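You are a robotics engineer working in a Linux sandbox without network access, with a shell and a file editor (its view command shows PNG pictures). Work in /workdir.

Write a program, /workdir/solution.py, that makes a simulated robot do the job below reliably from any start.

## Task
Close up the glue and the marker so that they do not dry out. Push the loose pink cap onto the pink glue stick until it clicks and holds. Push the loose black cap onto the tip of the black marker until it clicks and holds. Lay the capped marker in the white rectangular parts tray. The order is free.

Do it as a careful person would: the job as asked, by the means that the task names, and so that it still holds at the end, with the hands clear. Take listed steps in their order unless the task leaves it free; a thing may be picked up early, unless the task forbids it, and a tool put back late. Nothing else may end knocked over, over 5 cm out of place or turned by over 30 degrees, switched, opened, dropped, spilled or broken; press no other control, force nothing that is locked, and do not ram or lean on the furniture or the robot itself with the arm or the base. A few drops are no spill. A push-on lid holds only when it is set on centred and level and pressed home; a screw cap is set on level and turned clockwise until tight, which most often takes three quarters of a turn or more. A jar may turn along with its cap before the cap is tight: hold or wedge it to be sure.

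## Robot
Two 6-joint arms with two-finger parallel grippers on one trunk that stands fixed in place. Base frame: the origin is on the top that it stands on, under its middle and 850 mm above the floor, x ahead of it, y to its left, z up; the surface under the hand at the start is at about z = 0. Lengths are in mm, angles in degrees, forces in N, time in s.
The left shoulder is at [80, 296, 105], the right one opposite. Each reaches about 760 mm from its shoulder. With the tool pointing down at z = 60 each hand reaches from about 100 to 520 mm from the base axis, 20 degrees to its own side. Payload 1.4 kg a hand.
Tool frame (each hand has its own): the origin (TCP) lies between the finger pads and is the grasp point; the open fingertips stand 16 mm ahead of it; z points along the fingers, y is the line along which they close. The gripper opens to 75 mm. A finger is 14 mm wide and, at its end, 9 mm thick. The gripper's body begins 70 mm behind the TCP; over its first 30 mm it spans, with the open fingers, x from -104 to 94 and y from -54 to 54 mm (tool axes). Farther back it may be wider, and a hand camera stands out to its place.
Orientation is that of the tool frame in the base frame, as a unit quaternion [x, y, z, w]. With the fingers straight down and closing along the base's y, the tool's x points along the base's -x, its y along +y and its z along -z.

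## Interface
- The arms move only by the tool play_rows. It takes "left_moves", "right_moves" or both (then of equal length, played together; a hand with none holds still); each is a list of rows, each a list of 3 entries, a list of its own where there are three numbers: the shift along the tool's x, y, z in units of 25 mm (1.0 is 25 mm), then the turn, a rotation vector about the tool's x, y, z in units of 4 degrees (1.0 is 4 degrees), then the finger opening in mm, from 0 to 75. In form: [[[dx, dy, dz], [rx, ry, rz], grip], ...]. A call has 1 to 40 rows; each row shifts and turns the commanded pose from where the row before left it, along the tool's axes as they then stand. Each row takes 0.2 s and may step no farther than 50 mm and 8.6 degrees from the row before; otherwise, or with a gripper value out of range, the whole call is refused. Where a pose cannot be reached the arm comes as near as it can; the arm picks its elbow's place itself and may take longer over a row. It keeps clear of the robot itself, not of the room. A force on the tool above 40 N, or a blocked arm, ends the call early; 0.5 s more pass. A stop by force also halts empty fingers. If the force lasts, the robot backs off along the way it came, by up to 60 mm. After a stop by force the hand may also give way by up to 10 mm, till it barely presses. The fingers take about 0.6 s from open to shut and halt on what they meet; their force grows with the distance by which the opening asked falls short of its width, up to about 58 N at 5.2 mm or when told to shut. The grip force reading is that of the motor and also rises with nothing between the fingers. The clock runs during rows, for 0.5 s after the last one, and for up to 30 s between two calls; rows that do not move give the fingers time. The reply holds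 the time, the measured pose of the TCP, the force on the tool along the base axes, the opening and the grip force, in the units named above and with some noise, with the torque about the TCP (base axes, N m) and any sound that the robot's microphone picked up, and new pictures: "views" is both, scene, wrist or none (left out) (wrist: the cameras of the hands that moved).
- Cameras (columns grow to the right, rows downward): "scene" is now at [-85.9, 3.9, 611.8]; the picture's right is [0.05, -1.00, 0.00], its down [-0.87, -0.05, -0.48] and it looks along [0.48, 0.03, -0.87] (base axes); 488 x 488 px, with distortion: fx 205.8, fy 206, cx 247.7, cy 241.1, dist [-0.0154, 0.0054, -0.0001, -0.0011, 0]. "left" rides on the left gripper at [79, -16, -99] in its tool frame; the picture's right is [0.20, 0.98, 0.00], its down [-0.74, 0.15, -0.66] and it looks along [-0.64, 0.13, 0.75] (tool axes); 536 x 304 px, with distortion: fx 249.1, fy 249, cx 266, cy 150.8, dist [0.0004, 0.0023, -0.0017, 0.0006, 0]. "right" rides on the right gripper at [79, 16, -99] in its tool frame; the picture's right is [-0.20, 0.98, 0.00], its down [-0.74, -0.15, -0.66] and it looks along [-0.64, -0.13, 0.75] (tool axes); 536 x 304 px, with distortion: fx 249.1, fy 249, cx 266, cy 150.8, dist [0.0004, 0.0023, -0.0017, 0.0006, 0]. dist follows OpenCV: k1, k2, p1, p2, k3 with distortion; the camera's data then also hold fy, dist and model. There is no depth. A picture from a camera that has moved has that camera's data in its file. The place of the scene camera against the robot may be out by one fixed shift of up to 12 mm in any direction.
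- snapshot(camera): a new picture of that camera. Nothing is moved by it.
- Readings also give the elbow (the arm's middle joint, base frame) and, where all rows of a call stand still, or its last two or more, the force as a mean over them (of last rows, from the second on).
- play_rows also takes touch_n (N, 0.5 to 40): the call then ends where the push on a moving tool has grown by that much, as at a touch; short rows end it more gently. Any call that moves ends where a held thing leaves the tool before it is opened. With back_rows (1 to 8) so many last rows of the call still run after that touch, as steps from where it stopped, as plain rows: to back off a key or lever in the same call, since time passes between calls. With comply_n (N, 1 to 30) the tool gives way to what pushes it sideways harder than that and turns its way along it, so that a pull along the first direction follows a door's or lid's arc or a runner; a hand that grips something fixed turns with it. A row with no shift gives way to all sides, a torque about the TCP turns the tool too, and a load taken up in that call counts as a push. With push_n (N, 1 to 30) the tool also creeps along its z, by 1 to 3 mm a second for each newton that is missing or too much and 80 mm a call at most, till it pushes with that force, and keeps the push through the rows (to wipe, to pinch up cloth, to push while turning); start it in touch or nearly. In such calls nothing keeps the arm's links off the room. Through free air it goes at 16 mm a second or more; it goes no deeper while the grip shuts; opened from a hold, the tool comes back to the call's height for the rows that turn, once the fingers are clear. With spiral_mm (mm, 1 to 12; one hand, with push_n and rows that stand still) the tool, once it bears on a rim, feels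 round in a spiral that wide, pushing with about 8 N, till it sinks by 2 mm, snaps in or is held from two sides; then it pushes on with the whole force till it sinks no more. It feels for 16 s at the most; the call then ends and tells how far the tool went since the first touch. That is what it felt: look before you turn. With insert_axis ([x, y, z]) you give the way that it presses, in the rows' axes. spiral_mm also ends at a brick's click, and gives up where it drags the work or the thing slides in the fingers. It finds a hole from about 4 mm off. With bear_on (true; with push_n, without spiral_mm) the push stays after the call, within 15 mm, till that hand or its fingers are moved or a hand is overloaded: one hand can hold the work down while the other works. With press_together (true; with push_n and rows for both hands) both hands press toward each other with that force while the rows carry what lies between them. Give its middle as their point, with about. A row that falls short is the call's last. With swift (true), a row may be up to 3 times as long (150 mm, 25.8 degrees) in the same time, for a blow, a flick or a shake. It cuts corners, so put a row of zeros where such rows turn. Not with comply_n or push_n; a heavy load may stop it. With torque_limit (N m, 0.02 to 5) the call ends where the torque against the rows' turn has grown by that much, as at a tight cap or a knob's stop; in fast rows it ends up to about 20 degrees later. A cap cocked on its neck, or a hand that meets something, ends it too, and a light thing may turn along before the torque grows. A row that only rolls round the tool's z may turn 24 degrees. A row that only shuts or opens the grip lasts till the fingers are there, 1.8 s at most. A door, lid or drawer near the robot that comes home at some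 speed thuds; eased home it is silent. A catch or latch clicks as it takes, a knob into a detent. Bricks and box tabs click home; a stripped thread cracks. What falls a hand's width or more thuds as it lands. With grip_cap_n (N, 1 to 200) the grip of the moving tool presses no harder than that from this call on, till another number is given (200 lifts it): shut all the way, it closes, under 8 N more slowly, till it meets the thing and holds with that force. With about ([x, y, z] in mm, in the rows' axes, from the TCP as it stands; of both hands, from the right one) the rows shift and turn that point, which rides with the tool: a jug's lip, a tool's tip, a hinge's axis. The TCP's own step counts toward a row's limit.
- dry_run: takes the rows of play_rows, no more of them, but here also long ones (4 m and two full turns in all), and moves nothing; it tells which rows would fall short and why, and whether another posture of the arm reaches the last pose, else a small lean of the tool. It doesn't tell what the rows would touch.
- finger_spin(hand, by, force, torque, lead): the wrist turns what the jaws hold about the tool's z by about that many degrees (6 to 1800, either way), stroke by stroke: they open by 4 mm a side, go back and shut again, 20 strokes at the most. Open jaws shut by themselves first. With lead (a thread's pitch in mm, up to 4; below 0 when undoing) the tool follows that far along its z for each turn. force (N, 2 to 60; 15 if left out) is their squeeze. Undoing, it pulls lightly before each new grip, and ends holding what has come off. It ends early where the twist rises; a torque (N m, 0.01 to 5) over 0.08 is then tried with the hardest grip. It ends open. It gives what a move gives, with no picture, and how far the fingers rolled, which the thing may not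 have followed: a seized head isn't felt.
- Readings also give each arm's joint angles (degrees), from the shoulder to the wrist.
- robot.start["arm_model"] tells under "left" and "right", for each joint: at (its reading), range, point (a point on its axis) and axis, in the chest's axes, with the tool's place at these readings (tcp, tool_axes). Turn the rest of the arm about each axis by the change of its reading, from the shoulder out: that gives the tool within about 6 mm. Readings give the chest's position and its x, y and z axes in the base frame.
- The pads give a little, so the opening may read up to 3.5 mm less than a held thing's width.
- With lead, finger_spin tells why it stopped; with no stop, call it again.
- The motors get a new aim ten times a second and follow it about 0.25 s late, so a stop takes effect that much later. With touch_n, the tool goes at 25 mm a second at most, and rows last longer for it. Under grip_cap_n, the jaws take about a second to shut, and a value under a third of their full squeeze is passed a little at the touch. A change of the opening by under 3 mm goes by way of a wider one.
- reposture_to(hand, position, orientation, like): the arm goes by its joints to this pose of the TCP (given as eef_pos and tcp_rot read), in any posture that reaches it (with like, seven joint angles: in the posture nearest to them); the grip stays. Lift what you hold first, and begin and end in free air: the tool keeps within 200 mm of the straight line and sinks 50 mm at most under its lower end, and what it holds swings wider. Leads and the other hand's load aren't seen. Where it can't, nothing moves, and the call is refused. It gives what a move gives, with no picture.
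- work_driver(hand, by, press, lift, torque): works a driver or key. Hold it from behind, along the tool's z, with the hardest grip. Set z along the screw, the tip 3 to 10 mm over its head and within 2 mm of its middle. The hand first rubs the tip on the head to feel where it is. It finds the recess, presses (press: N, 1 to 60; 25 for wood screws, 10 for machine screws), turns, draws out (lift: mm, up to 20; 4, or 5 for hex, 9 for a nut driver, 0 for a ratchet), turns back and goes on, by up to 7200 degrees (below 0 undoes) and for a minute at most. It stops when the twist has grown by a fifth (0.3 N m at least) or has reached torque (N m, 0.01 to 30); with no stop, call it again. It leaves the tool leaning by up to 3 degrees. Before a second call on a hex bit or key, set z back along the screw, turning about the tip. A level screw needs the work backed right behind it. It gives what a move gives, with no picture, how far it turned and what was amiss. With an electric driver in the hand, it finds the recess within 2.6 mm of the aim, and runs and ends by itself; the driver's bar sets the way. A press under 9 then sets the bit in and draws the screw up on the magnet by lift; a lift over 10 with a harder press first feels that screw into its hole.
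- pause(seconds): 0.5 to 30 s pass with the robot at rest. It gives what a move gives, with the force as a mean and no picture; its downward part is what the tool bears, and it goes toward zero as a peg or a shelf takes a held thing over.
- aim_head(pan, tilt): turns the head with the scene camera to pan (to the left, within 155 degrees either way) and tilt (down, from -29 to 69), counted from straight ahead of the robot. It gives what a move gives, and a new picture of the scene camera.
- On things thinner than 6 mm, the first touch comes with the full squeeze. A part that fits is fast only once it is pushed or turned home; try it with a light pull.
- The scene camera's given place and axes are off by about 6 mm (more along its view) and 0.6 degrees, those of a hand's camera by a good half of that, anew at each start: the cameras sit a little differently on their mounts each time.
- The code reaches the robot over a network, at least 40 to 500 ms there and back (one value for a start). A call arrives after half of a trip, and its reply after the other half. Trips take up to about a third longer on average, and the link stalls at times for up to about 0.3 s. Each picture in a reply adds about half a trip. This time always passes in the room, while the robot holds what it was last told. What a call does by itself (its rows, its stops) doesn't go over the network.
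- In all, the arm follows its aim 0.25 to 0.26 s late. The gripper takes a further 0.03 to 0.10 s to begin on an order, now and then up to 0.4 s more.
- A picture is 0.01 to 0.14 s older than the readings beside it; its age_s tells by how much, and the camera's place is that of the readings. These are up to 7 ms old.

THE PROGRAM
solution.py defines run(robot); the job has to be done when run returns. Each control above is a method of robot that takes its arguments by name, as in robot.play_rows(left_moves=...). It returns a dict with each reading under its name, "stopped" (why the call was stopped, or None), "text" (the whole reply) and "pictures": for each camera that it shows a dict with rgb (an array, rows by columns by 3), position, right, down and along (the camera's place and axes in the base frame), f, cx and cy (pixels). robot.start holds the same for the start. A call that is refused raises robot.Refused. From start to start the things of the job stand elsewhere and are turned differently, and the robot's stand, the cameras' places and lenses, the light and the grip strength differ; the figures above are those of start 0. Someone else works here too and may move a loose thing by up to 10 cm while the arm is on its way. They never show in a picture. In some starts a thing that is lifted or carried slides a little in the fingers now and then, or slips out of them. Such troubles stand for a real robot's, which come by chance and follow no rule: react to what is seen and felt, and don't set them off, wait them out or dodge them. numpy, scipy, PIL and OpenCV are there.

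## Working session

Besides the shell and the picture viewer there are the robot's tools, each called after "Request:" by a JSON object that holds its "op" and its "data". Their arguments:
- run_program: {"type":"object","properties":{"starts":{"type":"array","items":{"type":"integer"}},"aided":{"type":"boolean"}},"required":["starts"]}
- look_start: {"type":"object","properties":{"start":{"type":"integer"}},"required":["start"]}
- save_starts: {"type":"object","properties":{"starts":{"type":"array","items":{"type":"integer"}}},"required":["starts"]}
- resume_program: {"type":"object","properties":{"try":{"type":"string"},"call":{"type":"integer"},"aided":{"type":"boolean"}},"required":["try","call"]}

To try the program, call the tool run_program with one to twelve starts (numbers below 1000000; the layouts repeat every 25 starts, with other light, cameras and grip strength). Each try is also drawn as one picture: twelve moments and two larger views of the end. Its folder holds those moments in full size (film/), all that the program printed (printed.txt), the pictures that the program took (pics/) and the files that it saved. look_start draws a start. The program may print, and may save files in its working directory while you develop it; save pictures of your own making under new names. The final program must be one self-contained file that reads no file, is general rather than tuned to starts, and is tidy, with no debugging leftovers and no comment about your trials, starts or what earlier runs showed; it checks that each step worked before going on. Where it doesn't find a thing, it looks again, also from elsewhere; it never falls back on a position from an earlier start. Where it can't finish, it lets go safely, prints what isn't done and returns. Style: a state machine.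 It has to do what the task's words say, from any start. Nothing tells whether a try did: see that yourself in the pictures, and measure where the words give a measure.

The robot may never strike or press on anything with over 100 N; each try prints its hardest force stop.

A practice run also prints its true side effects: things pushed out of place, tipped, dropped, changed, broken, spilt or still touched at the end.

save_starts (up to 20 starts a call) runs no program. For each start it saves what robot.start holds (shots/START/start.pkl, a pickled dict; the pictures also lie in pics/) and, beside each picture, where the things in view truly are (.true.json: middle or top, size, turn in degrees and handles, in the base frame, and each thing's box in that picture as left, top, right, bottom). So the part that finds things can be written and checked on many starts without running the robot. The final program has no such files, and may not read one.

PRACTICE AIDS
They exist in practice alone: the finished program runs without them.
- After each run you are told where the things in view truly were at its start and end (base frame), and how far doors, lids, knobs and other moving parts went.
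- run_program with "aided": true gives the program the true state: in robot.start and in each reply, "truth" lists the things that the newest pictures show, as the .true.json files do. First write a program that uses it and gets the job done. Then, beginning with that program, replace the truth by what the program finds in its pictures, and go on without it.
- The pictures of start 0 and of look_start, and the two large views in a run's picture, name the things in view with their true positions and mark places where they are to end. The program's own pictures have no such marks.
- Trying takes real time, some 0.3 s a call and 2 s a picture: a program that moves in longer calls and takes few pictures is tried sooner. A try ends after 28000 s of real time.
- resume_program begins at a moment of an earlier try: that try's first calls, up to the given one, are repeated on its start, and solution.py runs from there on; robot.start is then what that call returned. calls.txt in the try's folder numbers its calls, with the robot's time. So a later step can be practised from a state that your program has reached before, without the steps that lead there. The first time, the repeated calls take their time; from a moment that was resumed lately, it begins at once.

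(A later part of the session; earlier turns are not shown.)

```bash
cd /workdir; ls; wc -l src/*; cat src/00_head.py src/10_geometry.py src/50_arm.py src/55_rig.py
```

```text
bak
dev
pics
runs
shots
solution.py
src
start0
   15 src/00_head.py
  109 src/10_geometry.py
  133 src/20_shapes.py
  214 src/30_vision.py
  178 src/35_fit.py
  123 src/40_find.py
  110 src/50_arm.py
   84 src/55_rig.py
  106 src/60_space.py
  243 src/65_plan.py
  324 src/70_skills.py
  150 src/80_job.py
 1789 total
"""Cap the glue stick and the marker, and lay the capped marker in the parts tray.

The head camera finds the things. The hand cameras then measure them against the fingers, by
fitting their outlines, and steer each grasp and each cap. Lengths are in mm, angles in degrees.
"""

import collections
import enum
import itertools

import cv2
import numpy as np
from scipy.spatial import cKDTree
from scipy.spatial.transform import Rotation

# ---------------------------------------------------------------- geometry
# Poses are 4 x 4 matrices. Most helpers also take stacks of poses, vectors or angles.

X, Y, Z = np.eye(3)
HANDS = ("left", "right")
OTHER = {"left": "right", "right": "left"}
SIDE = {"left": 1.0, "right": -1.0}


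def norm(v):
    return np.linalg.norm(v, axis=-1)


def unit(v):
    return v / (norm(v)[..., None] + 1e-12)


def dot(a, b):
    return (a * b).sum(-1)


def times(numbers, v):
    return np.asarray(numbers, float)[..., None] * v


def across(v, axis):
    """The part of v that is square to a unit axis."""
    return v - times(dot(v, axis), axis)


def turn(rotvec):
    """Rotation matrix of a rotation vector in degrees."""
    rotvec = np.radians(np.asarray(rotvec, float))
    if rotvec.ndim == 1:
        return cv2.Rodrigues(rotvec)[0]
    return Rotation.from_rotvec(rotvec).as_matrix()


def about(axis, degrees):
    return turn(times(degrees, axis))


def turn_vector(rot):
    return Rotation.from_matrix(rot).as_rotvec(degrees=True)


def angle_between(a, b):
    return np.degrees(np.arctan2(norm(np.cross(a, b)), dot(a, b)))


def turn_between(a, b):
    """The shortest rotation that takes direction a to direction b."""
    return about(unit(np.cross(a, b)), angle_between(a, b))


def heading(degrees):
    return times(np.cos(np.radians(degrees)), X) + times(np.sin(np.radians(degrees)), Y)


def bearing(v):
    return np.degrees(np.arctan2(v[..., 1], v[..., 0]))


def frame(rot, pos):
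    pose = np.zeros(np.broadcast_shapes(np.shape(rot)[:-2], np.shape(pos)[:-1]) + (4, 4))
    pose[..., :3, :3], pose[..., :3, 3], pose[..., 3, 3] = rot, pos, 1
    return pose


def offset(shift):
    return frame(np.eye(3), shift)


def axis_frame(axis, pos, toward=(0.1, 0.3, 0.9)):
    """A pose whose z is the given axis and whose x leans to the given side."""
    x = unit(across(np.asarray(toward, float), axis))
    return frame(np.stack([x, np.cross(axis, x), axis], -1), pos)


def inverse(pose):
    return np.linalg.inv(pose)


def carry(pose, points):
    """One point, or a list of points, moved by each pose."""
    points = np.asarray(points, float)
    moved = points @ np.swapaxes(pose[..., :3, :3], -1, -2)
    return moved + (pose[..., :3, 3] if points.ndim == 1 else pose[..., None, :3, 3])


def pinned(rot, point, place):
    """The pose with this rotation that brings one of its points to a place."""
    return frame(rot, place - rot @ np.asarray(point, float))


def shifted(pose, shift):
    return offset(shift) @ pose


def swung(pose, rot, pivot):
    """The pose turned by rot about a point."""
    return pinned(rot, pivot, pivot) @ pose


def between(a, b, share):
    rot = turn(share * turn_vector(b[:3, :3] @ a[:3, :3].T))
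    return frame(rot @ a[:3, :3], a[:3, 3] + share * (b[:3, 3] - a[:3, 3]))


# ---------------------------------------------------------------- arms

DOWN = np.diag([-1.0, 1.0, -1.0])
LINK = 55.0  # radius of the arm round its spine
STIFFNESS = np.array([300.0, 300.0, 300.0, 22.0, 12.0, 12.0])  # of the joints, N m per radian


def attitude(yaw, pitch=0.0, lean=0.0):
    """Fingers down, camera at the back as seen along yaw; pitch tips the fingers forward."""
    return about(Z, yaw) @ about(-Y, pitch) @ about(X, lean) @ DOWN


def spin(axis, radians):
    return Rotation.from_rotvec(np.outer(radians, axis))


def angle_about(axis, a, b):
    return np.arctan2(np.cross(a, b) @ axis, dot(a, b) - (a @ axis) * (b @ axis))


class Chain:
    """Kinematics of one arm: a base joint, three parallel joints, a tilt and a roll."""

    def __init__(self, model, chest):
        used = [i for i, (low, high) in enumerate(model["range"]) if high > low]
        self.zero = np.array(model["at"], float)[used]
        self.range = np.array(model["range"], float)[used]
        self.points = np.array(model["point"], float)[used] + chest
        self.axes = unit(np.array(model["axis"], float)[used])
        u, _, vt = np.linalg.svd(np.array(model["tool_axes"], float).T)
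        self.home = frame(u @ vt, np.array(model["tcp"]) + chest)
        self.base = self.points[0] * (1, 1, 0)

    def _moves(self, angles):
        """How each link has moved from where the model shows it."""
        moves = [np.eye(4)]
        for point, axis, angle in zip(self.points, self.axes, np.transpose(angles - self.zero)):
            moves.append(moves[-1] @ pinned(about(axis, angle), point, point))
        return moves[1:]

    def pose(self, angles):
        return self._moves(angles)[-1] @ self.home

    def spine(self, angles):
        """Points along the middle of the upper arm, the forearm and the wrist."""
        _, shoulder, elbow, wrist, tilt, _ = map(carry, self._moves(angles), self.points)
        centres = [a + share * (b - a) for a, b in ((shoulder, elbow), (elbow, wrist))
                   for share in (0.25, 0.5, 0.75, 1.0)]
        return np.stack(centres + [tilt], -2)

    def braced(self, pose, point, force):
        """The command under which the soft joints stay at pose and push with a force (N).

        The force and the point where it acts are given in the tool frame.
        """
        angles = self.solve(pose)[0][0]
        place, push = carry(pose, point), pose[:3, :3] @ force
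        torques = [np.cross(move[:3, :3] @ axis, (place - carry(move, at)) / 1000) @ push
                   for move, axis, at in zip(self._moves(angles), self.axes, self.points)]
        return pose @ inverse(self.pose(angles)) @ self.pose(angles + np.degrees(torques / STIFFNESS))

    def solve(self, poses):
        """Joint angles for each pose, and the degrees left to the nearest joint limit."""
        move = np.reshape(poses, (-1, 4, 4)) @ inverse(self.home)
        base, shoulder, elbow, wrist, tilt_point, roll_point = self.points
        up, side, _, _, tilt_axis, roll_axis = self.axes
        cross = roll_point + roll_axis * ((tilt_point - roll_point) @ roll_axis)
        goal = carry(move, cross)
        swing = angle_about(up, cross - base, goal - base)
        goal = spin(up, -swing).apply(goal - base) + base
        rest = spin(up, -swing) * Rotation.from_matrix(move[:, :3, :3])
        pointing = rest.apply(roll_axis)
        sense = np.sign(np.cross(tilt_axis, roll_axis) @ side)
        tilt = sense * (np.arcsin((pointing @ side).clip(-1, 1)) - np.arcsin(roll_axis @ side))
        pitch = angle_about(side, spin(tilt_axis, tilt).apply(roll_axis), pointing)
        roll = angle_about(roll_axis, side,
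                           (spin(tilt_axis, -tilt) * spin(side, -pitch) * rest).apply(side))
        span = goal - spin(side, pitch).apply(cross - wrist) - shoulder
        upper, fore = elbow - shoulder, wrist - elbow
        cosine = (dot(span, span) - upper @ upper - fore @ fore) / (2 * norm(upper) * norm(fore))
        bent = angle_about(side, upper, fore)
        bend = np.sign(bent) * np.arccos(cosine.clip(-1, 1)) - bent
        lift = angle_about(side, upper + spin(side, bend).apply(fore), span)
        angles = self.zero + np.degrees([swing, lift, bend, pitch - lift - bend, tilt, roll]).T
        middle = self.range.mean(1)
        angles = (angles - middle + 180) % 360 - 180 + middle
        room = np.minimum(angles - self.range[:, 0], self.range[:, 1] - angles).min(1)
        straight = np.degrees(np.arccos(cosine.clip(-1, 1))) - 60 * (cosine - 1).clip(0)
        return angles, np.minimum(room, straight - 15)


def hand_points(hand, opening):
    """Points on the outside of a hand, in its tool frame."""
    points = []
    for z in (17, 10, 2, -8, -20, -34, -48, -62):
        far = np.interp(z, (-62, -45, -20, 17), (-100, -60, -34, -8))
        thick = np.interp(z, (-50, -11, 17), (25, 9, 5))
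        for x in np.linspace(7, far, int((7 - far) / 16) + 2):
            out = opening / 2 + thick * (1 if z > -12 else max(0.4, 1 + x / 100))
            points += [(x, s * y, z) for s in (1, -1) for y in (opening / 2, out)]
    points += itertools.product(np.linspace(-104, 12, 7), np.linspace(-54, 54, 7), [-66])
    points += itertools.product(np.linspace(-104, 12, 4), np.linspace(-54, 54, 4), [-95])
    for x, y, z in itertools.product((62, 79, 96), (-18, 0, 18), (-84, -118)):
        points.append((x, y - 16 * SIDE[hand], z))
    points += [(x, -16 * SIDE[hand], -122) for x in (0, 20, 40)]
    for angle, z in itertools.product(range(0, 360, 45), (-125, -160, -195)):
        points.append(heading(angle) * 36 + (-44, 0, z))
    return np.array(points, float)


class Setback(Exception):
    """A step did not work out."""


def line(start, goal, step=40.0, sweep=7.0):
    """Poses in even steps along the straight way from start to goal."""
    count = max(norm(goal[:3, 3] - start[:3, 3]) / step,
                norm(turn_vector(goal[:3, :3] @ start[:3, :3].T)) / sweep)
    count = int(count) + 1
    return [between(start, goal, (i + 1) / count) for i in range(count)]


class Rig:
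    """The robot's arms and cameras, with what was last asked of them and last read."""

    def __init__(self, robot):
        self.robot, self.reply = robot, robot.start
        chest = np.array(robot.start["chest position"], float)
        self.chains = {hand: Chain(robot.start["arm_model"][hand], chest) for hand in HANDS}
        self.command = {hand: self.tool(hand) for hand in HANDS}
        self.grip = {hand: min(self.opening(hand), 75.0) for hand in HANDS}
        self.mounts = dict.fromkeys(HANDS)
        self.errors = {hand: np.zeros(6) for hand in HANDS}
        self.clicked = False

    def tool(self, hand):
        return frame(Rotation.from_quat(self.reply[hand + "_tcp_rot"]).as_matrix(),
                     self.reply[hand + "_eef_pos"])

    def true_tool(self, hand):
        return erred(self.tool(hand), self.errors[hand])

    def opening(self, hand):
        return float(self.reply[hand + "_opening"])

    def _listen(self, reply):
        self.clicked |= any(sound in reply.get("heard", "") for sound in ("snap", "click"))
        return reply

    def view(self, camera):
        picture = self._listen(self.robot.snapshot(camera=camera))["pictures"][camera]
        if camera not in HANDS:
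            return View(picture)
        return View(picture, camera, self.tool(camera), self.mounts[camera], self.opening(camera))

    def play(self, paths):
        """Lead each hand through its poses; a hand with fewer waits at its last."""
        count = max(len(path) for path in paths.values())
        for first in range(0, count, 40):
            self.reply = self.robot.play_rows(**{
                hand + "_moves": [self._row(hand, path[min(i, len(path) - 1)])
                                  for i in range(first, min(first + 40, count))]
                for hand, path in paths.items()})
            self._listen(self.reply)
            if self.reply["stopped"] or "out of reach" in self.reply["text"]:
                self.command.update({hand: self.tool(hand) for hand in paths})
                raise Setback(f"a move ended early ({self.reply['stopped'] or 'out of reach'})")

    def _row(self, hand, pose):
        step = inverse(self.command[hand]) @ pose
        self.command[hand] = pose
        return [(step[:3, 3] / 25).tolist(), (turn_vector(step[:3, :3]) / 4).tolist(),
                float(self.grip[hand])]

    def move(self, hand, *poses, step=35.0):
        legs = zip((self.command[hand], *poses), poses)
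        self.play({hand: [pose for start, goal in legs for pose in line(start, goal, step)]})

    def set_grip(self, hand, opening):
        self.grip[hand] = opening
        self.play({hand: [self.command[hand]]})

    def aimed(self, hand, goal):
        """The command that brings the true tool to goal."""
        return self.command[hand] @ inverse(self.true_tool(hand)) @ goal

    def steer(self, hand, goal, within=1.0, step=12.0):
        """Bring the true tool to goal, making up for what the soft joints fall short."""
        for _ in range(3):
            self.move(hand, self.aimed(hand, goal), step=step)
            if norm(self.true_tool(hand)[:3, 3] - goal[:3, 3]) < within:
                break
```

```bash
cd /workdir; cat src/60_space.py src/65_plan.py
```

```text
# ---------------------------------------------------------------- free space
# A margin of 1 is ample room; at 0 there is none.

AMPLE_ANGLE, AMPLE_GAP = 14.0, 25.0  # to a joint's limit, to an obstacle
VOXELS = np.stack(np.meshgrid(np.arange(100, 621, 8.0), np.arange(-520, 521, 8.0),
                              np.arange(4, 160, 10.0), indexing="ij"), -1)
POLE = np.array([(-5 - 0.21 * z, 0, z) + 26 * heading(angle)
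                 for z in range(0, 520, 12) for angle in range(0, 360, 30)])
SPHERE = np.array([np.sqrt(1 - z * z) * heading(137.5 * i) + z * Z
                   for i, z in enumerate(np.linspace(-0.98, 0.98, 60))])


class Clutter:
    """Where other things may stand: as high as their outlines in the head's pictures allow.

    Red parts lie flat and the green pallet is low; what is blue or dark may be tall.
    """

    def __init__(self):
        self.marked = np.zeros(VOXELS.shape[:3], bool)

    def update(self, sight, things):
        red, green, blue = np.moveaxis(sight.view.even, -1, 0)
        dark = sight.view.even.max(2) < 0.3
        tall = np.select([red > 1.6 * green + 0.1, green > 1.4 * blue + 0.1,
                          dark | (blue > 1.4 * red + 0.1)], [8.0, 58.0, 160.0]).astype(np.float32)
        tall = cv2.morphologyEx(tall, cv2.MORPH_CLOSE, np.ones((21, 21)))
        pixels = sight.view.project(VOXELS)
        seen = sight.shows(pixels)
        self.marked[seen] = (sample(tall, pixels) > VOXELS[..., 2])[seen]
        floor = VOXELS[:, :, 0]
        self.marked[sight.at_base(floor)] = False
        for thing in things:
            self.marked[thing.distance(floor) < 28] = False

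    def points(self):
        return VOXELS[np.logical_and.accumulate(self.marked, axis=2)]


def nearest(tree, points, limit=50):
    """For each set of points, the least distance to those of a tree, up to a limit."""
    return tree.query(points, distance_upper_bound=limit)[0].min(-1).clip(None, limit)


def narrowed(margin, judge):
    """The margins, lowered by a costlier judge of those that still leave room."""
    live = np.flatnonzero(margin > 0)
    if len(live):
        margin[live] = np.minimum(margin[live], judge(live))
    return margin


class Space:
    """The room that one arm has. points ride on its tool; those marked low may near the table."""

    def __init__(self, chain, points, low, obstacles):
        self.chain, self.points, self.low, self.tree = chain, points, low, cKDTree(obstacles)

    def clearance(self, angles):
        """The least gap between the arm and anything else, for each set of joint angles."""
        points = carry(self.chain.pose(angles), self.points)
        to_base = np.maximum(norm((points - self.chain.base)[..., :2]) - 55, points[..., 2] - 160)
        return np.min([nearest(self.tree, points), points[:, ~self.low, 2].min(1), to_base.min(1),
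                       nearest(self.tree, self.chain.spine(angles)[:, 3:], 100) - LINK], axis=0)

    def reach(self, *stages):
        """The margin to the joints' limits over some stages, each a stack of poses."""
        return np.min([self.chain.solve(poses)[1] for poses in stages], axis=0) / AMPLE_ANGLE

    def narrow(self, margin, *stages):
        """The margins, lowered by the reach and the clearance at these stages."""
        margin = np.minimum(margin, self.reach(*stages))
        for poses in stages:
            narrowed(margin, lambda i: self.clearance(self.chain.solve(poses[i])[0]) / AMPLE_GAP)
        return margin


class Pair:
    """The room that the two arms leave each other, and each other's cameras."""

    def __init__(self, rig, openings):
        self.chains, self.eyes = rig.chains, {hand: rig.mounts[hand][:3, 3] for hand in HANDS}
        self.trees = {hand: cKDTree(hand_points(hand, openings[hand])) for hand in HANDS}

    def _gap(self, hand, poses, points, limit=50):
        return nearest(self.trees[hand], carry(inverse(poses[hand]), points), limit)

    def clearance(self, poses):
        spines = {hand: chain.spine(chain.solve(poses[hand])[0])
                  for hand, chain in self.chains.items()}
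        gaps = [self._gap("right", poses, carry(poses["left"], self.trees["left"].data)),
                norm(spines["left"][:, None] - spines["right"][:, :, None]).min((1, 2)) - 2 * LINK]
        gaps += [self._gap(hand, poses, spines[OTHER[hand]], 100) - LINK for hand in HANDS]
        return np.min(gaps, axis=0)

    def sight(self, poses, target, axis):
        """The margin by which both cameras see a point on an axis, from above and two sides."""
        rays = {hand: carry(poses[hand], self.eyes[hand]) - target for hand in HANDS}
        sides = [unit(across(ray, axis)) for ray in rays.values()]
        margins = [norm(np.cross(*sides)) / 0.4 - 1]
        for hand, ray in rays.items():
            way = target[..., None, :] + np.linspace(0.15, 1, 16)[:, None] * ray[:, None]
            margins += [unit(ray)[:, 2] / 0.35, self._gap(OTHER[hand], poses, way) / 8 - 0.5]
        return np.min(margins, axis=0)


# ---------------------------------------------------------------- planning

RANDOM = np.random.default_rng(0)
ENOUGH = 0.3  # the least margin of a plan that is carried out
SLACK = 22.0  # how much wider than a thing the fingers open

# Where a hand waits: out of the way, but with a load not over the pallet.
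PARK = {hand: frame(attitude(10 * SIDE[hand], 35), (220, 330 * SIDE[hand], 190)) for hand in HANDS}
HOLD = {"left": PARK["left"], "right": frame(attitude(40, 25), (195, -140, 170))}

# Poses on the way to a grasp, in the frame of the tool at the grasp.
NEAR, BACK, LOOK = offset((0, 0, -35)), offset((0, 0, -70)), offset((35, 0, -110))

# Where along its axis a thing is gripped, and the slant (least, best, most) that its working end
# then has: the angle from the fingers' direction toward the hand's camera.
Grip = collections.namedtuple("Grip", "station sense slants")
GRIPS = {GLUE_CAP: Grip(25, -1, (18, 27, 68)), MARKER_CAP: Grip(25, -1, (18, 30, 68)),
         MARKER: Grip(76, 1, (82, 98, 114)), CLOSED_MARKER: Grip(64, 1, (-180, 105, 180)),
         GLUE: Grip(42, 1, (84, 95, 115)), CLOSED_GLUE: Grip(91, -1, (18, 27, 68))}

# A cap, its body and the two as one. Along the body, the cap's mouth passes the neck's end at
# gate, if it is no more than play off centre, and is home at seat.
Closure = collections.namedtuple("Closure", "cap body closed gate seat play")
GLUE_CLOSURE = Closure(GLUE_CAP, GLUE, CLOSED_GLUE, 87.6, 66.5, 1.2)
MARKER_CLOSURE = Closure(MARKER_CAP, MARKER, CLOSED_MARKER, 108.2, 93.0, 0.8)
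STAND_OFF = 44.0  # between a cap's mouth and its body's tip, before they have been measured

Plan = collections.namedtuple("Plan", "margin pose")


def search(rate, *spans, count=900, rounds=5):
    """The best-rated point within the spans and its rating, by sampling ever closer round it."""
    low, high = np.transpose(spans)
    points = RANDOM.uniform(low, high, (count, len(spans)))
    for step in range(rounds):
        merit = rate(*points.T)
        best = points[np.argsort(-merit)[:8]]
        scatter = RANDOM.normal(size=(min(count // 3, 400), len(spans))) * (high - low) / 10
        points = np.vstack([best, best[RANDOM.integers(8, size=len(scatter))]
                            + scatter * 0.6 ** step]).clip(low, high)
    return merit.max(), best[:1].T


def lying(shape, middle, yaw, incline=0.0):
    axis = about(Z, yaw) @ about(-Y, incline) @ X
    return Thing(shape, axis_frame(axis, middle - shape.length / 2 * axis, Z))


class Planner:
    """Chooses poses and ways that leave the arms ample room among the things as last seen."""

    def __init__(self, rig, things):
        self.rig, self.things, self.clutter = rig, things, Clutter()

    def load(self, hand):
        return next((thing for thing in self.things.values() if thing.hand == hand), None)

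    def rest(self, hand):
        return (HOLD if self.load(hand) else PARK)[hand]

    def _load_points(self, hand):
        load = self.load(hand)
        return load.surface() if load else np.zeros((0, 3))

    def arm(self, hand, pose):
        """The spine of an arm, and points on its hand and load, with its tool at pose."""
        chain = self.rig.chains[hand]
        points = np.vstack([hand_points(hand, self.rig.opening(hand)), self._load_points(hand)])
        return chain.spine(chain.solve(pose)[0][0]), carry(pose, points)

    def _obstacles(self, skip=None, arms=()):
        """Points on all that is about, but for one shape; arms holds pairs of hand and pose."""
        parts = [POLE, self.clutter.points()]
        parts += [thing.surface() for shape, thing in self.things.items()
                  if not thing.hand and shape is not skip]
        for spine, points in itertools.starmap(self.arm, arms):
            parts += [points, (spine[:, None] + LINK * SPHERE).reshape(-1, 3)]
        return np.vstack(parts)

    def _work_space(self, hand, opening, extra, skip=None, alone=True):
        """For work near the table; alone, with the other arm at rest."""
        points = np.vstack([hand_points(hand, opening), extra])
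        low = (points[:, 2] > -12) | (np.arange(len(points)) >= len(points) - len(extra))
        arms = [(OTHER[hand], self.rest(OTHER[hand]))] if alone else []
        return Space(self.rig.chains[hand], points, low, self._obstacles(skip, arms))

    def route(self, hand, goal):
        """The poses of a way to goal, bent round what is in between; None if there is none."""
        chain, other = self.rig.chains[hand], OTHER[hand]
        obstacles = self._obstacles(arms=[(other, self.rig.tool(other))])
        own = self.arm(hand, np.eye(4))[1]
        space = Space(chain, own, np.zeros(len(own), bool), obstacles)
        ends = chain.solve([self.rig.command[hand], goal])[0]
        share = np.linspace(0, 1, 20)[:, None]
        first, last = space.clearance(ends)
        wanted = np.minimum(first + 200 * share, last + 200 * (1 - share)).clip(None, 38)[:, 0]

        def way(*bends, share=share):
            bend = np.sin(np.pi * share).clip(0) ** 0.8 * np.transpose(bends)[:, None]
            return (ends[0] + share * (ends[1] - ends[0]) + bend).clip(*(chain.range + (1, -1)).T)

        def gaps(*bends):
            return space.clearance(way(*bends).reshape(-1, 6)).reshape(-1, len(share))

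        def rate(*bends):
            lack = (wanted - gaps(*bends)).clip(0)
            return -lack.max(1) - lack.mean(1) - norm(np.transpose(bends)) / 8

        bends = np.zeros((6, 1))
        if rate(*bends) < -6:
            bends = max((rate(*bends)[0], bends), search(rate, *[(-35, 35)] * 6, count=90),
                        key=lambda found: found[0])[1]
        if gaps(*bends).min() < min(6, first - 2):
            return None
        count = int((np.abs(ends[1] - ends[0]) + 2 * np.abs(bends[:, 0])).max() / 3.5) + 2
        poses = chain.pose(way(*bends, share=np.linspace(0, 1, count)[:, None])[0])
        return [*poses[1:-1], goal]

    def _grasping(self, shape, hand, slants):
        """A function that gives the grasps of a thing at some yaws and pitches, with margins."""
        station, sense, (least, best, most) = GRIPS[shape]
        least, most = slants or (least, most)
        sight_line = np.outer(np.linspace(0.3, 1, 6), self.rig.mounts[hand][:3, 3])
        space = self._work_space(hand, 2 * shape.radius + SLACK, sight_line, skip=shape)

        def grasps(thing, yaw, pitch):
            if not thing.upright:
                yaw = bearing(thing.axis) + 180 * (yaw > 0)
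            depth = 8 if thing.upright else 19 - shape.radius
            poses = pinned(attitude(yaw, pitch), depth * Z, thing.point(station))
            end = sense * thing.axis
            slant = np.degrees(np.arctan2(dot(end, poses[:, :3, 0]), dot(end, poses[:, :3, 2])))
            margin = np.where((least <= slant) & (slant <= most), 1.0, -9.0)
            margin = space.narrow(margin, poses, poses @ NEAR, poses @ LOOK)
            return margin - np.minimum(np.abs(slant - best), 30) / 150, poses
        return grasps

    def grasp(self, thing, hand, slants=None):
        grasps = self._grasping(thing.shape, hand, slants)
        margin, best = search(lambda *p: grasps(thing, *p)[0], (-180, 180), (-32, 46))
        return Plan(margin, grasps(thing, *best)[1][0])

    def setting(self, hand, taker=None):
        """A tool pose that sets the hand's load on the table, where the taker can grasp it.

        The load is stood up if that can be done; else it is laid down, to sink flat when let go.
        """
        load = self.load(hand)
        shape = load.shape
        space = self._work_space(hand, 2 * shape.radius + SLACK, load.surface())
        grasps = taker and self._grasping(shape, taker, None)

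        def settings(upright, x, y, yaw, incline, *grasp):
            place = times(x, X) + times(y, Y)
            if upright:
                thing = released = Thing(shape, frame(about(Z, yaw), place))
            else:
                thing = lying(shape, place + shape.radius * Z, yaw)
                lift = shape.length / 2 * np.abs(np.sin(np.radians(incline)))
                released = lying(shape, thing.middle + times(lift, Z), yaw, incline)
            poses = released.pose @ inverse(load.pose)
            margin = grasps(thing, *grasp)[0] if taker else np.ones(len(x))
            margin = space.narrow(margin, poses, poses @ NEAR, poses @ LOOK)
            return margin - norm(place - (290, 40, 0)) / 1000 - np.abs(incline) / 120, poses

        for upright in (False,) if shape in (MARKER, CLOSED_MARKER) else (True, False):
            margin, best = search(lambda *p: settings(upright, *p)[0], (170, 420), (-180, 260),
                                  (-180, 180), (-35, 35), (-180, 180), (-32, 46), count=8000)
            if margin > ENOUGH:
                break
        return Plan(margin, settings(upright, *best)[1][0])

    def laying(self, hand):
        """A tool pose that holds the hand's load just over the floor of the tray."""
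        load, tray = self.load(hand), self.things[TRAY]
        radius, half = load.shape.radius, load.shape.length / 2
        space = self._work_space(hand, 2 * radius + SLACK / 2, np.zeros((0, 3)))

        def layings(x, y, yaw, incline, roll, drop):
            height = Tray.FLOOR + radius + drop + half * np.abs(np.sin(np.radians(incline)))
            thing = lying(load.shape, np.column_stack([x, y, height]), yaw, incline)
            poses = tray.pose @ thing.pose @ frame(about(Z, roll), 0 * Z) @ inverse(load.pose)
            spare = Tray.spare(thing)
            tips = carry(poses, space.points[space.low])[..., 2].min(1) - Tray.FLOOR
            margin = np.minimum(spare / 10, tips + 0.5).clip(None, 1)
            margin = space.narrow(margin, poses, poses @ NEAR, poses @ LOOK)
            return margin - (height - Tray.FLOOR - radius) / 60, poses

        margin, best = search(lambda *p: layings(*p)[0], (-5, 5), (-15, 15), (-180, 180),
                              (-20, 20), (-40, 40), (3, 14), count=6000, rounds=7)
        return Plan(margin, layings(*best)[1][0])

    def meeting(self, closure):
        """Tool poses at which the cap stands off the tip of its body, seen by both cameras.

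        A body that is held comes to meet the cap. One that stands is watched by the free hand.
        """
        cap, body = self.things[closure.cap], self.things[closure.body]
        hand, other, tip = cap.hand, OTHER[cap.hand], body.shape.length
        openings = {hand: 2 * cap.shape.radius + SLACK, other: self.rig.opening(other)}
        pair = Pair(self.rig, {side: self.rig.opening(side) for side in HANDS})
        spaces = {side: self._work_space(side, openings[side], self._load_points(side),
                                         body.shape if side == hand else None, alone=False)
                  for side in HANDS}
        eye = self.rig.mounts[other][:3, 3]

        def held(x, y, z, yaw, incline, roll):
            poses = (lying(body.shape, np.column_stack([x, y, z]), yaw, incline).pose
                     @ frame(about(Z, roll), 0 * Z))
            return poses, poses @ inverse(body.pose), z / 1000

        def standing(yaw, pitch, lean, reach, dip):
            rot = attitude(yaw, pitch, lean)
            aim = eye - times(reach, about(Y, dip) @ unit(eye))
            return body.pose, frame(rot, body.point(tip) - dot(rot, aim[:, None])), reach / 500

        def meetings(roll, *where):
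            place, other_poses, cost = (held if body.hand else standing)(*where)
            far, seated = ({other: other_poses,
                            hand: place @ frame(about(Z, roll), height * Z) @ inverse(cap.pose)}
                           for height in (tip + STAND_OFF, closure.seat))
            target = np.broadcast_to(carry(place, closure.seat * Z), (len(roll), 3))
            axis = np.broadcast_to(place[..., :3, 2], target.shape)
            margin = np.minimum(spaces[other].reach(other_poses), 1)
            margin = np.minimum(margin, spaces[hand].reach(far[hand], seated[hand]))

            def some(poses, i):
                return {side: poses[side][i] for side in HANDS}

            narrowed(margin, lambda i: pair.sight(some(seated, i), target[i], axis[i]))
            narrowed(margin, lambda i: pair.clearance(some(far, i)) / AMPLE_GAP)
            narrowed(margin, lambda i: pair.clearance(some(seated, i)) / (AMPLE_GAP / 2))
            margin = spaces[other].narrow(margin, other_poses)
            margin = spaces[hand].narrow(margin, far[hand], seated[hand], seated[hand] @ BACK)
            return margin - cost, far, cost

        spans = ([(220, 420), (-130, 130), (70, 200), (-180, 180), (-40, 50), (-100, 100)]
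                 if body.hand else [(-130, 130), (10, 48), (-25, 25), (160, 300), (-12, 12)])
        _, best = search(lambda *p: meetings(*p)[0], (-180, 180), *spans, count=20000, rounds=9)
        merit, far, cost = meetings(*best)
        return Plan((merit + cost)[0], {side: far[side][0] for side in HANDS})
```

```bash
cd /workdir; cat src/70_skills.py src/80_job.py
```

```text
# ---------------------------------------------------------------- skills

OVER_BARE_TABLE = {hand: frame(attitude(-55 * SIDE[hand], 8), (276, 221 * SIDE[hand], 160))
                   for hand in HANDS}
ASIDE = {hand: frame(attitude(70 * SIDE[hand], 40), (130, 500 * SIDE[hand], 240)) for hand in HANDS}
PEERING = {hand: frame(attitude(-40 * SIDE[hand], 18), (230, 160 * SIDE[hand], 195)) for hand in HANDS}

# The cameras that search the table, in turn, and where the hands go for it.
LOOKOUTS = ((["scene"], {}), (["scene"], PARK), (["scene"], ASIDE), (HANDS, PEERING))
SURE = 0.6  # the merit of a find that ends the search


class Skills:
    """What the hands can do with the things. Each skill checks itself and raises Setback."""

    def __init__(self, robot):
        self.rig = Rig(robot)
        self.things = {}
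        self.planner = Planner(self.rig, self.things)
        self.ways_out = {}  # for a hand at work, the pose to which it can back off
        self.misses = []  # look-alikes, and finds that a hand's camera did not bear out

    # -- seeing

    def calibrate(self):
        """Find each hand camera's place on its tool from pictures of its fingers."""
        rig = self.rig
        rig.play({hand: line(rig.command[hand], OVER_BARE_TABLE[hand]) for hand in HANDS})
        wide = {hand: rig.view(hand) for hand in HANDS}
        rig.grip.update(dict.fromkeys(HANDS, 25.0))
        rig.play({hand: [rig.command[hand]] for hand in HANDS})
        for hand in HANDS:
            rig.mounts[hand], support = calibrate_mount([wide[hand], rig.view(hand)])
            print("mount", hand, round(support, 2))
        rig.grip.update(dict.fromkeys(HANDS, 75.0))
        rig.play({hand: line(rig.command[hand], PARK[hand]) for hand in HANDS})

    def _sight(self, camera):
        view = self.rig.view(camera)
        hidden = np.zeros(view.rgb.shape[:2], bool)
        for hand in HANDS:
            spine, points = self.planner.arm(hand, self.rig.tool(hand))
            if hand != camera:
                hidden |= view.covered(spine, LINK + 15)
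            hidden |= view.covered(points, 8 if hand == camera else 14)
        return Sight(view, hidden, [chain.base for chain in self.rig.chains.values()])

    def _candidates(self, sight, shape):
        """Rated places of a thing in a picture. It may also still be where it is hidden now."""
        known, found = self.things.get(shape), []
        if known and sight.shows(sight.view.project(known.surface())).mean() < 0.7:
            found.append((SURE + 0.1, known))
        for merit, thing in sight.find(shape):
            if merit > 0.15:
                merit += 0.15 * (thing.upright != (shape in (MARKER, CLOSED_MARKER)))
                merit += 0.1 * bool(known and known.matches(thing))
                found.append((merit - 0.15 * sum(map(thing.matches, self.misses)), thing))
        return found

    def _settle(self, candidates, shapes):
        """Give each shape its likeliest place that no other has. Returns their merits."""
        merits = {}
        for shape in shapes:
            self.things.pop(shape, None)
        for merit, thing in sorted(candidates, key=lambda entry: -entry[0]):
            if merit > 0.35 and thing.shape not in self.things and not self._taken(thing):
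                self.things[thing.shape], merits[thing.shape] = thing, merit
        return merits

    def _taken(self, thing):
        return any(other.distance(thing.surface()).min() < -1 or other.distance(thing.middle) < 8
                   for other in self.things.values()
                   if not other.hand and TRAY not in (other.shape, thing.shape))

    def survey(self, shapes):
        """Find things from the head. While one is in doubt, move the arms and look again."""
        candidates, unsure = [], shapes
        for cameras, poses in LOOKOUTS:
            for hand, pose in poses.items():
                self.travel(hand, pose)
            for camera in cameras:
                sight = self._sight(camera)
                candidates += [entry for shape in unsure for entry in self._candidates(sight, shape)]
                merits = self._settle(candidates, shapes)
                print("  found", camera, [(t.shape.name, round(float(merits[s]), 2), t.middle.round().tolist(), t.axis.round(1).tolist()) for s, t in self.things.items() if s in merits])
                unsure = [shape for shape in shapes if merits.get(shape, 0) < SURE]
                if camera == "scene":
                    self.planner.clutter.update(sight, [t for t in self.things.values() if not t.hand])
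            if not unsure:
                break
        if not self.misses and not unsure:
            self.misses += 3 * [thing for merit, thing in candidates
                                if thing.shape is not TRAY and not self._taken(thing)]
        for shape in shapes:
            if shape not in self.things:
                raise Setback(f"the {shape.name} is nowhere to be seen")

    def measure(self, hands, shapes, doubt):
        """Fit things to new pictures of these hands' cameras."""
        things = [self.things[shape] for shape in shapes]
        others = [thing for thing in self.things.values() if not thing.hand and thing not in things]
        fit = best_fit(list(map(self.rig.view, hands)), things, doubt, self.rig.errors, others)
        for i, thing in enumerate(things):
            if not any(fit.sees(hand, i) for hand in hands):
                if not thing.hand:
                    self.misses.append(self.things.pop(thing.shape))
                raise Setback(f"the {thing.shape.name} is not where it was expected")
        self.rig.errors.update(fit.errors)
        self.things.update(zip(shapes, fit.things))
        return fit

    # -- moving

    def check_load(self, hand):
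        load = self.planner.load(hand)
        if load and abs(self.rig.opening(hand) - 2 * load.shape.radius) > 5:
            del self.things[load.shape]
            raise Setback(f"the {load.shape.name} is not in the {hand} hand")

    def travel(self, hand, goal):
        if np.allclose(self.rig.command[hand], goal):
            return
        route = self.planner.route(hand, goal)
        if route is None:
            raise Setback(f"the {hand} hand has no free way")
        self.rig.errors[hand] = np.zeros(6)
        self.rig.move(hand, *route)
        self.check_load(hand)

    def back_off(self, hand):
        if hand in self.ways_out:
            self.rig.move(hand, *self.ways_out.pop(hand), step=20)

    def park(self, hand):
        self.back_off(hand)
        self.travel(hand, self.planner.rest(hand))

    def approach(self, hand, pose, shapes):
        """Bring the tool by sight to a pose that was planned for the first of these things."""
        rig, shape = self.rig, shapes[0]
        relative = inverse(self.things[shape].pose) @ pose
        self.park(OTHER[hand])
        self.travel(hand, pose @ LOOK)
        self.measure([hand], shapes, 30)
        self.ways_out[hand] = [rig.command[hand]]
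        rig.steer(hand, self.things[shape].pose @ relative @ NEAR, within=2, step=25)
        self.measure([hand], shapes, 7)
        self.ways_out[hand].insert(0, rig.command[hand])
        rig.steer(hand, self.things[shape].pose @ relative)
        return relative

    def pick(self, shape, hand, pose):
        rig = self.rig
        rig.grip[hand] = 2 * shape.radius + SLACK
        relative = self.approach(hand, pose, [shape])
        for _ in range(3):
            thing, = self.measure([hand], [shape], 4).placed
            if norm((thing.pose @ relative - rig.true_tool(hand))[:3, 3]) < 2.5:
                break
            rig.steer(hand, thing.pose @ relative)
        held = Thing(shape, inverse(rig.true_tool(hand)) @ thing.pose)
        rig.set_grip(hand, 0)
        pose = axis_frame(unit(across(held.axis, Y)), across(held.point(0), Y), -Z)
        self.things[shape] = Thing(shape, pose, hand)
        self.check_load(hand)
        self.back_off(hand)
        self.check_load(hand)
        self.measure([hand], [shape], 6)

    def let_go(self, hand, slack=SLACK):
        """Open the fingers on a load that rests on something, and back off."""
        load = self.planner.load(hand)
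        self.things[load.shape] = Thing(load.shape, self.rig.true_tool(hand) @ load.pose)
        self.rig.set_grip(hand, 2 * load.shape.radius + slack)
        self.back_off(hand)

    def lay_in_tray(self, hand, pose):
        self.approach(hand, pose, [TRAY, CLOSED_MARKER])
        self.let_go(hand, SLACK / 2)
        marker = self.things[CLOSED_MARKER]
        middle = marker.middle * (1, 1, 0) + (Tray.FLOOR + marker.shape.radius) * Z
        self.things[CLOSED_MARKER] = lying(CLOSED_MARKER, middle, bearing(marker.axis))
        self.rig.set_grip(hand, 75)
        self.measure([hand], [CLOSED_MARKER, TRAY], 15)

    def set_down(self, hand, pose):
        """Lower the load to the table at a tool pose, and let go."""
        self.park(OTHER[hand])
        self.travel(hand, pose @ NEAR)
        self.ways_out[hand] = [pose @ NEAR, pose @ LOOK]
        self.rig.steer(hand, pose)
        self.let_go(hand)

    # -- capping

    def _cap_pose(self, closure, height):
        """The tool pose at which the cap is in line with its body, its mouth at this height."""
        cap, body = (self.placed(shape) for shape in closure[:2])
        tool = self.rig.true_tool(self.things[closure.cap].hand)
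        return shifted(swung(tool, turn_between(cap.axis, body.axis), cap.point(0)),
                       body.point(height) - cap.point(0))

    def placed(self, shape):
        thing = self.things[shape]
        return Thing(shape, self.rig.true_tool(thing.hand) @ thing.pose) if thing.hand else thing

    def _mouth(self, closure):
        """The height of the cap's mouth along its body, its offset and its tilt."""
        cap, body = (self.placed(shape) for shape in closure[:2])
        mouth = carry(inverse(body.pose), cap.point(0))
        return mouth[2], norm(mouth[:2]), angle_between(cap.axis, body.axis)

    def _gauge(self, closure, doubt=4):
        """Measure cap and body with both cameras. Returns how many of these four views are good."""
        for hand in HANDS:
            self.check_load(hand)
        fit = self.measure(HANDS, closure[:2], doubt)
        print("  mouth", np.round(self._mouth(closure), 1))
        return sum(fit.sees(hand, i) for hand in HANDS for i in (0, 1))

    def _gauged_mouth(self, closure):
        if self._gauge(closure) < 4 and self._gauge(closure, 12) < 3:
            raise Setback(f"the {closure.cap.name} is not seen from both sides")
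        return self._mouth(closure)

    def meet(self, closure, poses):
        """Bring the hands to their poses, and the cap nearer till both cameras see both things."""
        rig, hand, tip = self.rig, self.things[closure.cap].hand, closure.body.length
        if not self.things[closure.body].hand:
            rig.grip[OTHER[hand]] = 75.0
        self.park("left")
        for side in ("right", "left"):
            self.travel(side, poses[side])
        self.ways_out[hand], doubt = [poses[hand]], 45
        for gap in (26, 16, 13, 10, 8):
            views = self._gauge(closure, doubt)
            if views == 4:
                return
            if views == 3:
                doubt = 20
            elif doubt > 20:
                rig.errors.update({side: np.zeros(6) for side in HANDS})
            rig.steer(hand, self._cap_pose(closure, tip + gap), step=8)
        raise Setback(f"the {closure.cap.name} is not seen from both sides")

    def _line_up(self, closure, aim, play):
        """Steer the cap by sight till it is in line with its body, its mouth at a height."""
        for _ in range(5):
            self.rig.steer(self.things[closure.cap].hand, self._cap_pose(closure, aim), 0.7, 6)
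            height, off, tilt = self._gauged_mouth(closure)
            if abs(height - aim) < 3 and off < play and tilt < 3 + play:
                return
        if abs(height - aim) > 4 or off > 2 * play:
            raise Setback(f"the {closure.cap.name} does not line up")

    def _creep(self, closure, aim):
        """Slide the cap to a height in short steps, so few that a jam feels little push."""
        hand = self.things[closure.cap].hand
        steps = int((self._mouth(closure)[0] - aim) / 2) + 2
        for _ in range(3 * steps):
            height, off, _ = self._mouth(closure)
            print("  creep", round(height, 1), round(off, 1))
            if height < aim + 1 or not steps:
                break
            onward = int(off < closure.play or not 0 < height - closure.gate < 3)
            self.rig.move(hand, self.rig.aimed(hand, self._cap_pose(closure, height - 2 * onward)))
            steps -= onward
        return self._gauged_mouth(closure)[0]

    def slide_on(self, closure):
        """Bring the cap in line with its body and slide it on, nearly to its seat."""
        hand, tip = self.things[closure.cap].hand, closure.body.length
        self.ways_out[hand] = [self.rig.aimed(hand, self._cap_pose(closure, tip + STAND_OFF))]
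        self.rig.clicked = False
        self._line_up(closure, tip + 14, 3.0)
        for _ in range(5):
            self._line_up(closure, tip + 6, 1.5)
            if self._creep(closure, closure.gate + 4) > closure.gate + 7.5:
                break
            if self._creep(closure, closure.gate - 6) < closure.gate - 2.5:
                self._creep(closure, closure.seat + 4)
                return
        raise Setback(f"the {closure.cap.name} does not go on")

    def _ease(self, goals, rows=5):
        self.rig.play({hand: [between(self.rig.command[hand], goal, (i + 1) / rows)
                              for i in range(rows)] for hand, goal in goals.items()})

    def press_home(self, closure):
        """Press ever harder till the cap clicks, then try it with a light pull."""
        rig, cap, body = self.rig, self.things[closure.cap], self.things[closure.body]
        seated = {cap.hand: rig.aimed(cap.hand, self._cap_pose(closure, closure.seat))}
        pushes = {cap.hand: (cap.point(0), -cap.axis)}
        if body.hand:
            seated[body.hand] = rig.command[body.hand]
            pushes[body.hand] = (body.point(closure.seat), body.axis)

        def push(force):
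            self._ease({hand: rig.chains[hand].braced(seated[hand], point, force * way)
                        for hand, (point, way) in pushes.items()})

        for force in (5, 9, 13, 18, 24, 30):
            if not rig.clicked:
                push(force)
                print("  press", force, rig.clicked, [(rig.tool(h)[:3, 3] - seated[h][:3, 3]).round(1) for h in seated], [rig.reply[h + "_wrist_force"] for h in seated])
        push(-4 if rig.clicked else -9)
        height = self._gauged_mouth(closure)[0]
        print("  pull", [(rig.tool(h)[:3, 3] - seated[h][:3, 3]).round(1) for h in seated], [rig.reply[h + "_wrist_force"] for h in seated])
        push(0)
        if height > closure.seat + (3.5 if rig.clicked else 1.5):
            raise Setback(f"the {closure.cap.name} does not hold")

    def hand_over(self, closure):
        """Leave the capped thing where it stands or in one hand, and back off with the other."""
        cap, body = self.things.pop(closure.cap), self.things.pop(closure.body)
        closed, giver = Thing(closure.closed, body.pose, body.hand), cap.hand
        if body.hand and closure is GLUE_CLOSURE:
            closed, giver = Thing(closure.closed, cap.pose @ offset(-closure.seat * Z), cap.hand), body.hand
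        self.things[closure.closed] = closed
        self.ways_out[giver] = [self.rig.command[giver] @ BACK]
        self.rig.set_grip(giver, 2 * closure.body.radius + SLACK)
        self.park(giver)


# ---------------------------------------------------------------- the job

State = enum.Enum("State", "PREPARE SURVEY CHOOSE PICK SET_DOWN MEET SLIDE_ON PRESS HAND_OVER LAY "
                           "RECOVER GIVE_UP DONE")
MOST_SETBACKS, MOST_STEPS = 8, 90


class Job:
    """The state machine. Each state is the method of its name, which returns the next state."""

    def __init__(self, robot):
        self.skills = Skills(robot)
        self.things, self.planner = self.skills.things, self.skills.planner
        self.unclosed = [MARKER_CLOSURE, GLUE_CLOSURE]
        self.inspected = False  # whether nothing was handled since the last survey
        self.shape = self.hand = self.pose = self.taker = None  # what the next state works on

    def run(self):
        state, setbacks = State.PREPARE, 0
        for _ in range(MOST_STEPS):
            print(state.name)
            try:
                state = getattr(self, state.name.lower())()
            except (Setback, self.skills.rig.robot.Refused) as why:
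                print(f"{state.name}: {why}")
                setbacks += 1
                state = State.RECOVER if setbacks < MOST_SETBACKS else State.GIVE_UP
            if state in (State.DONE, State.GIVE_UP):
                break
        print("end", state)

    def prepare(self):
        self.skills.calibrate()
        return State.SURVEY

    def survey(self):
        shapes = [TRAY]
        for closure in (MARKER_CLOSURE, GLUE_CLOSURE):
            shapes += closure[:2] if closure in self.unclosed else [closure.closed]
        shapes = [s for s in shapes if s not in self.things or not self.things[s].hand]
        self.skills.survey(shapes)
        self.inspected = True
        return State.CHOOSE

    def _marker_in_tray(self):
        marker = self.things.get(CLOSED_MARKER)
        if not marker or marker.hand:
            return False
        return Tray.spare(Thing(marker.shape, inverse(self.things[TRAY].pose) @ marker.pose)) > -12

    def _tray_hand(self):
        return "left" if self.things[TRAY].middle[1] > 0 else "right"

    def choose(self):
        marker, glue = self.things.get(CLOSED_MARKER), self.things.get(CLOSED_GLUE)
        if glue and glue.hand:
            self.hand, self.taker = glue.hand, None
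            return State.SET_DOWN
        if marker and marker.hand:
            return State.LAY
        if marker and not self._marker_in_tray():
            return self._fetch([marker])
        if self.unclosed:
            parts = [self.things[self.unclosed[0].body], self.things[self.unclosed[0].cap]]
            parts = [t for t in parts if not t.hand and not (t.shape is GLUE and t.upright)]
            return self._fetch(parts) if parts else State.MEET
        return State.DONE if self.inspected else State.RECOVER

    def _fetch(self, things):
        """Share the things out among the free hands. One that is awkward is first set elsewhere."""
        free = [hand for hand in HANDS if not self.planner.load(hand)]
        if things[0].shape is GLUE_CAP or (things[0].shape is CLOSED_MARKER
                                           and self._tray_hand() == "right"):
            free.reverse()
        options = []
        for hands in itertools.permutations(free, len(things)):
            options.append([(self.planner.grasp(thing, hand), thing, hand)
                            for thing, hand in zip(things, hands)])
            print("  plan", [(round(float(p.margin), 2), t.shape.name, h) for p, t, h in options[-1]])
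            if min(plan.margin for plan, _, _ in options[-1]) > ENOUGH:
                plan, thing, self.hand = options[-1][0]
                self.shape, self.pose, self.taker = thing.shape, plan.pose, None
                return State.PICK
        _, thing, self.taker = min(options[0], key=lambda entry: entry[0].margin)
        plan, self.hand = max(((self.planner.grasp(thing, hand, (-180, 180)), hand)
                               for hand in free), key=lambda entry: entry[0].margin)
        if plan.margin > ENOUGH:
            self.shape, self.pose = thing.shape, plan.pose
            return State.PICK
        if len(free) == 1:
            self.hand = self.taker = OTHER[free[0]]
            return State.SET_DOWN
        raise Setback(f"no hand can grasp the {thing.shape.name}")

    def pick(self):
        self.inspected = False
        self.skills.pick(self.shape, self.hand, self.pose)
        return State.SET_DOWN if self.taker else State.CHOOSE

    def set_down(self):
        load = self.planner.load(self.hand)
        plan = self.planner.setting(self.hand, self.taker)
        if plan.margin < ENOUGH:
            raise Setback(f"there is no place for the {load.shape.name}")
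        self.skills.set_down(self.hand, plan.pose)
        return State.RECOVER

    def meet(self):
        self.inspected = False
        plan = self.planner.meeting(self.unclosed[0])
        print("  plan", round(plan.margin, 2), [p[:3, 3].round() for p in plan.pose.values()])
        if plan.margin < ENOUGH:
            raise Setback(f"there is no room to put on the {self.unclosed[0].cap.name}")
        self.skills.meet(self.unclosed[0], plan.pose)
        return State.SLIDE_ON

    def slide_on(self):
        self.skills.slide_on(self.unclosed[0])
        return State.PRESS

    def press(self):
        self.skills.press_home(self.unclosed[0])
        return State.HAND_OVER

    def hand_over(self):
        self.skills.hand_over(self.unclosed.pop(0))
        return State.CHOOSE

    def lay(self):
        self.inspected = False
        self.hand = self.things[CLOSED_MARKER].hand
        plan = self.planner.laying(self.hand)
        print("  plan", round(plan.margin, 2), plan.pose[:3, 3].round())
        if plan.margin < ENOUGH:
            self.taker = self._tray_hand()
            return State.SET_DOWN
        self.skills.lay_in_tray(self.hand, plan.pose)
        return State.CHOOSE

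    def recover(self):
        for hand in sorted(HANDS, key=lambda hand: hand not in self.skills.ways_out):
            self.skills.check_load(hand)
            if not self.planner.load(hand):
                self.skills.rig.grip[hand] = max(self.skills.rig.grip[hand], 40)
            self.skills.park(hand)
        return State.SURVEY


def run(robot):
    Job(robot).run()
```

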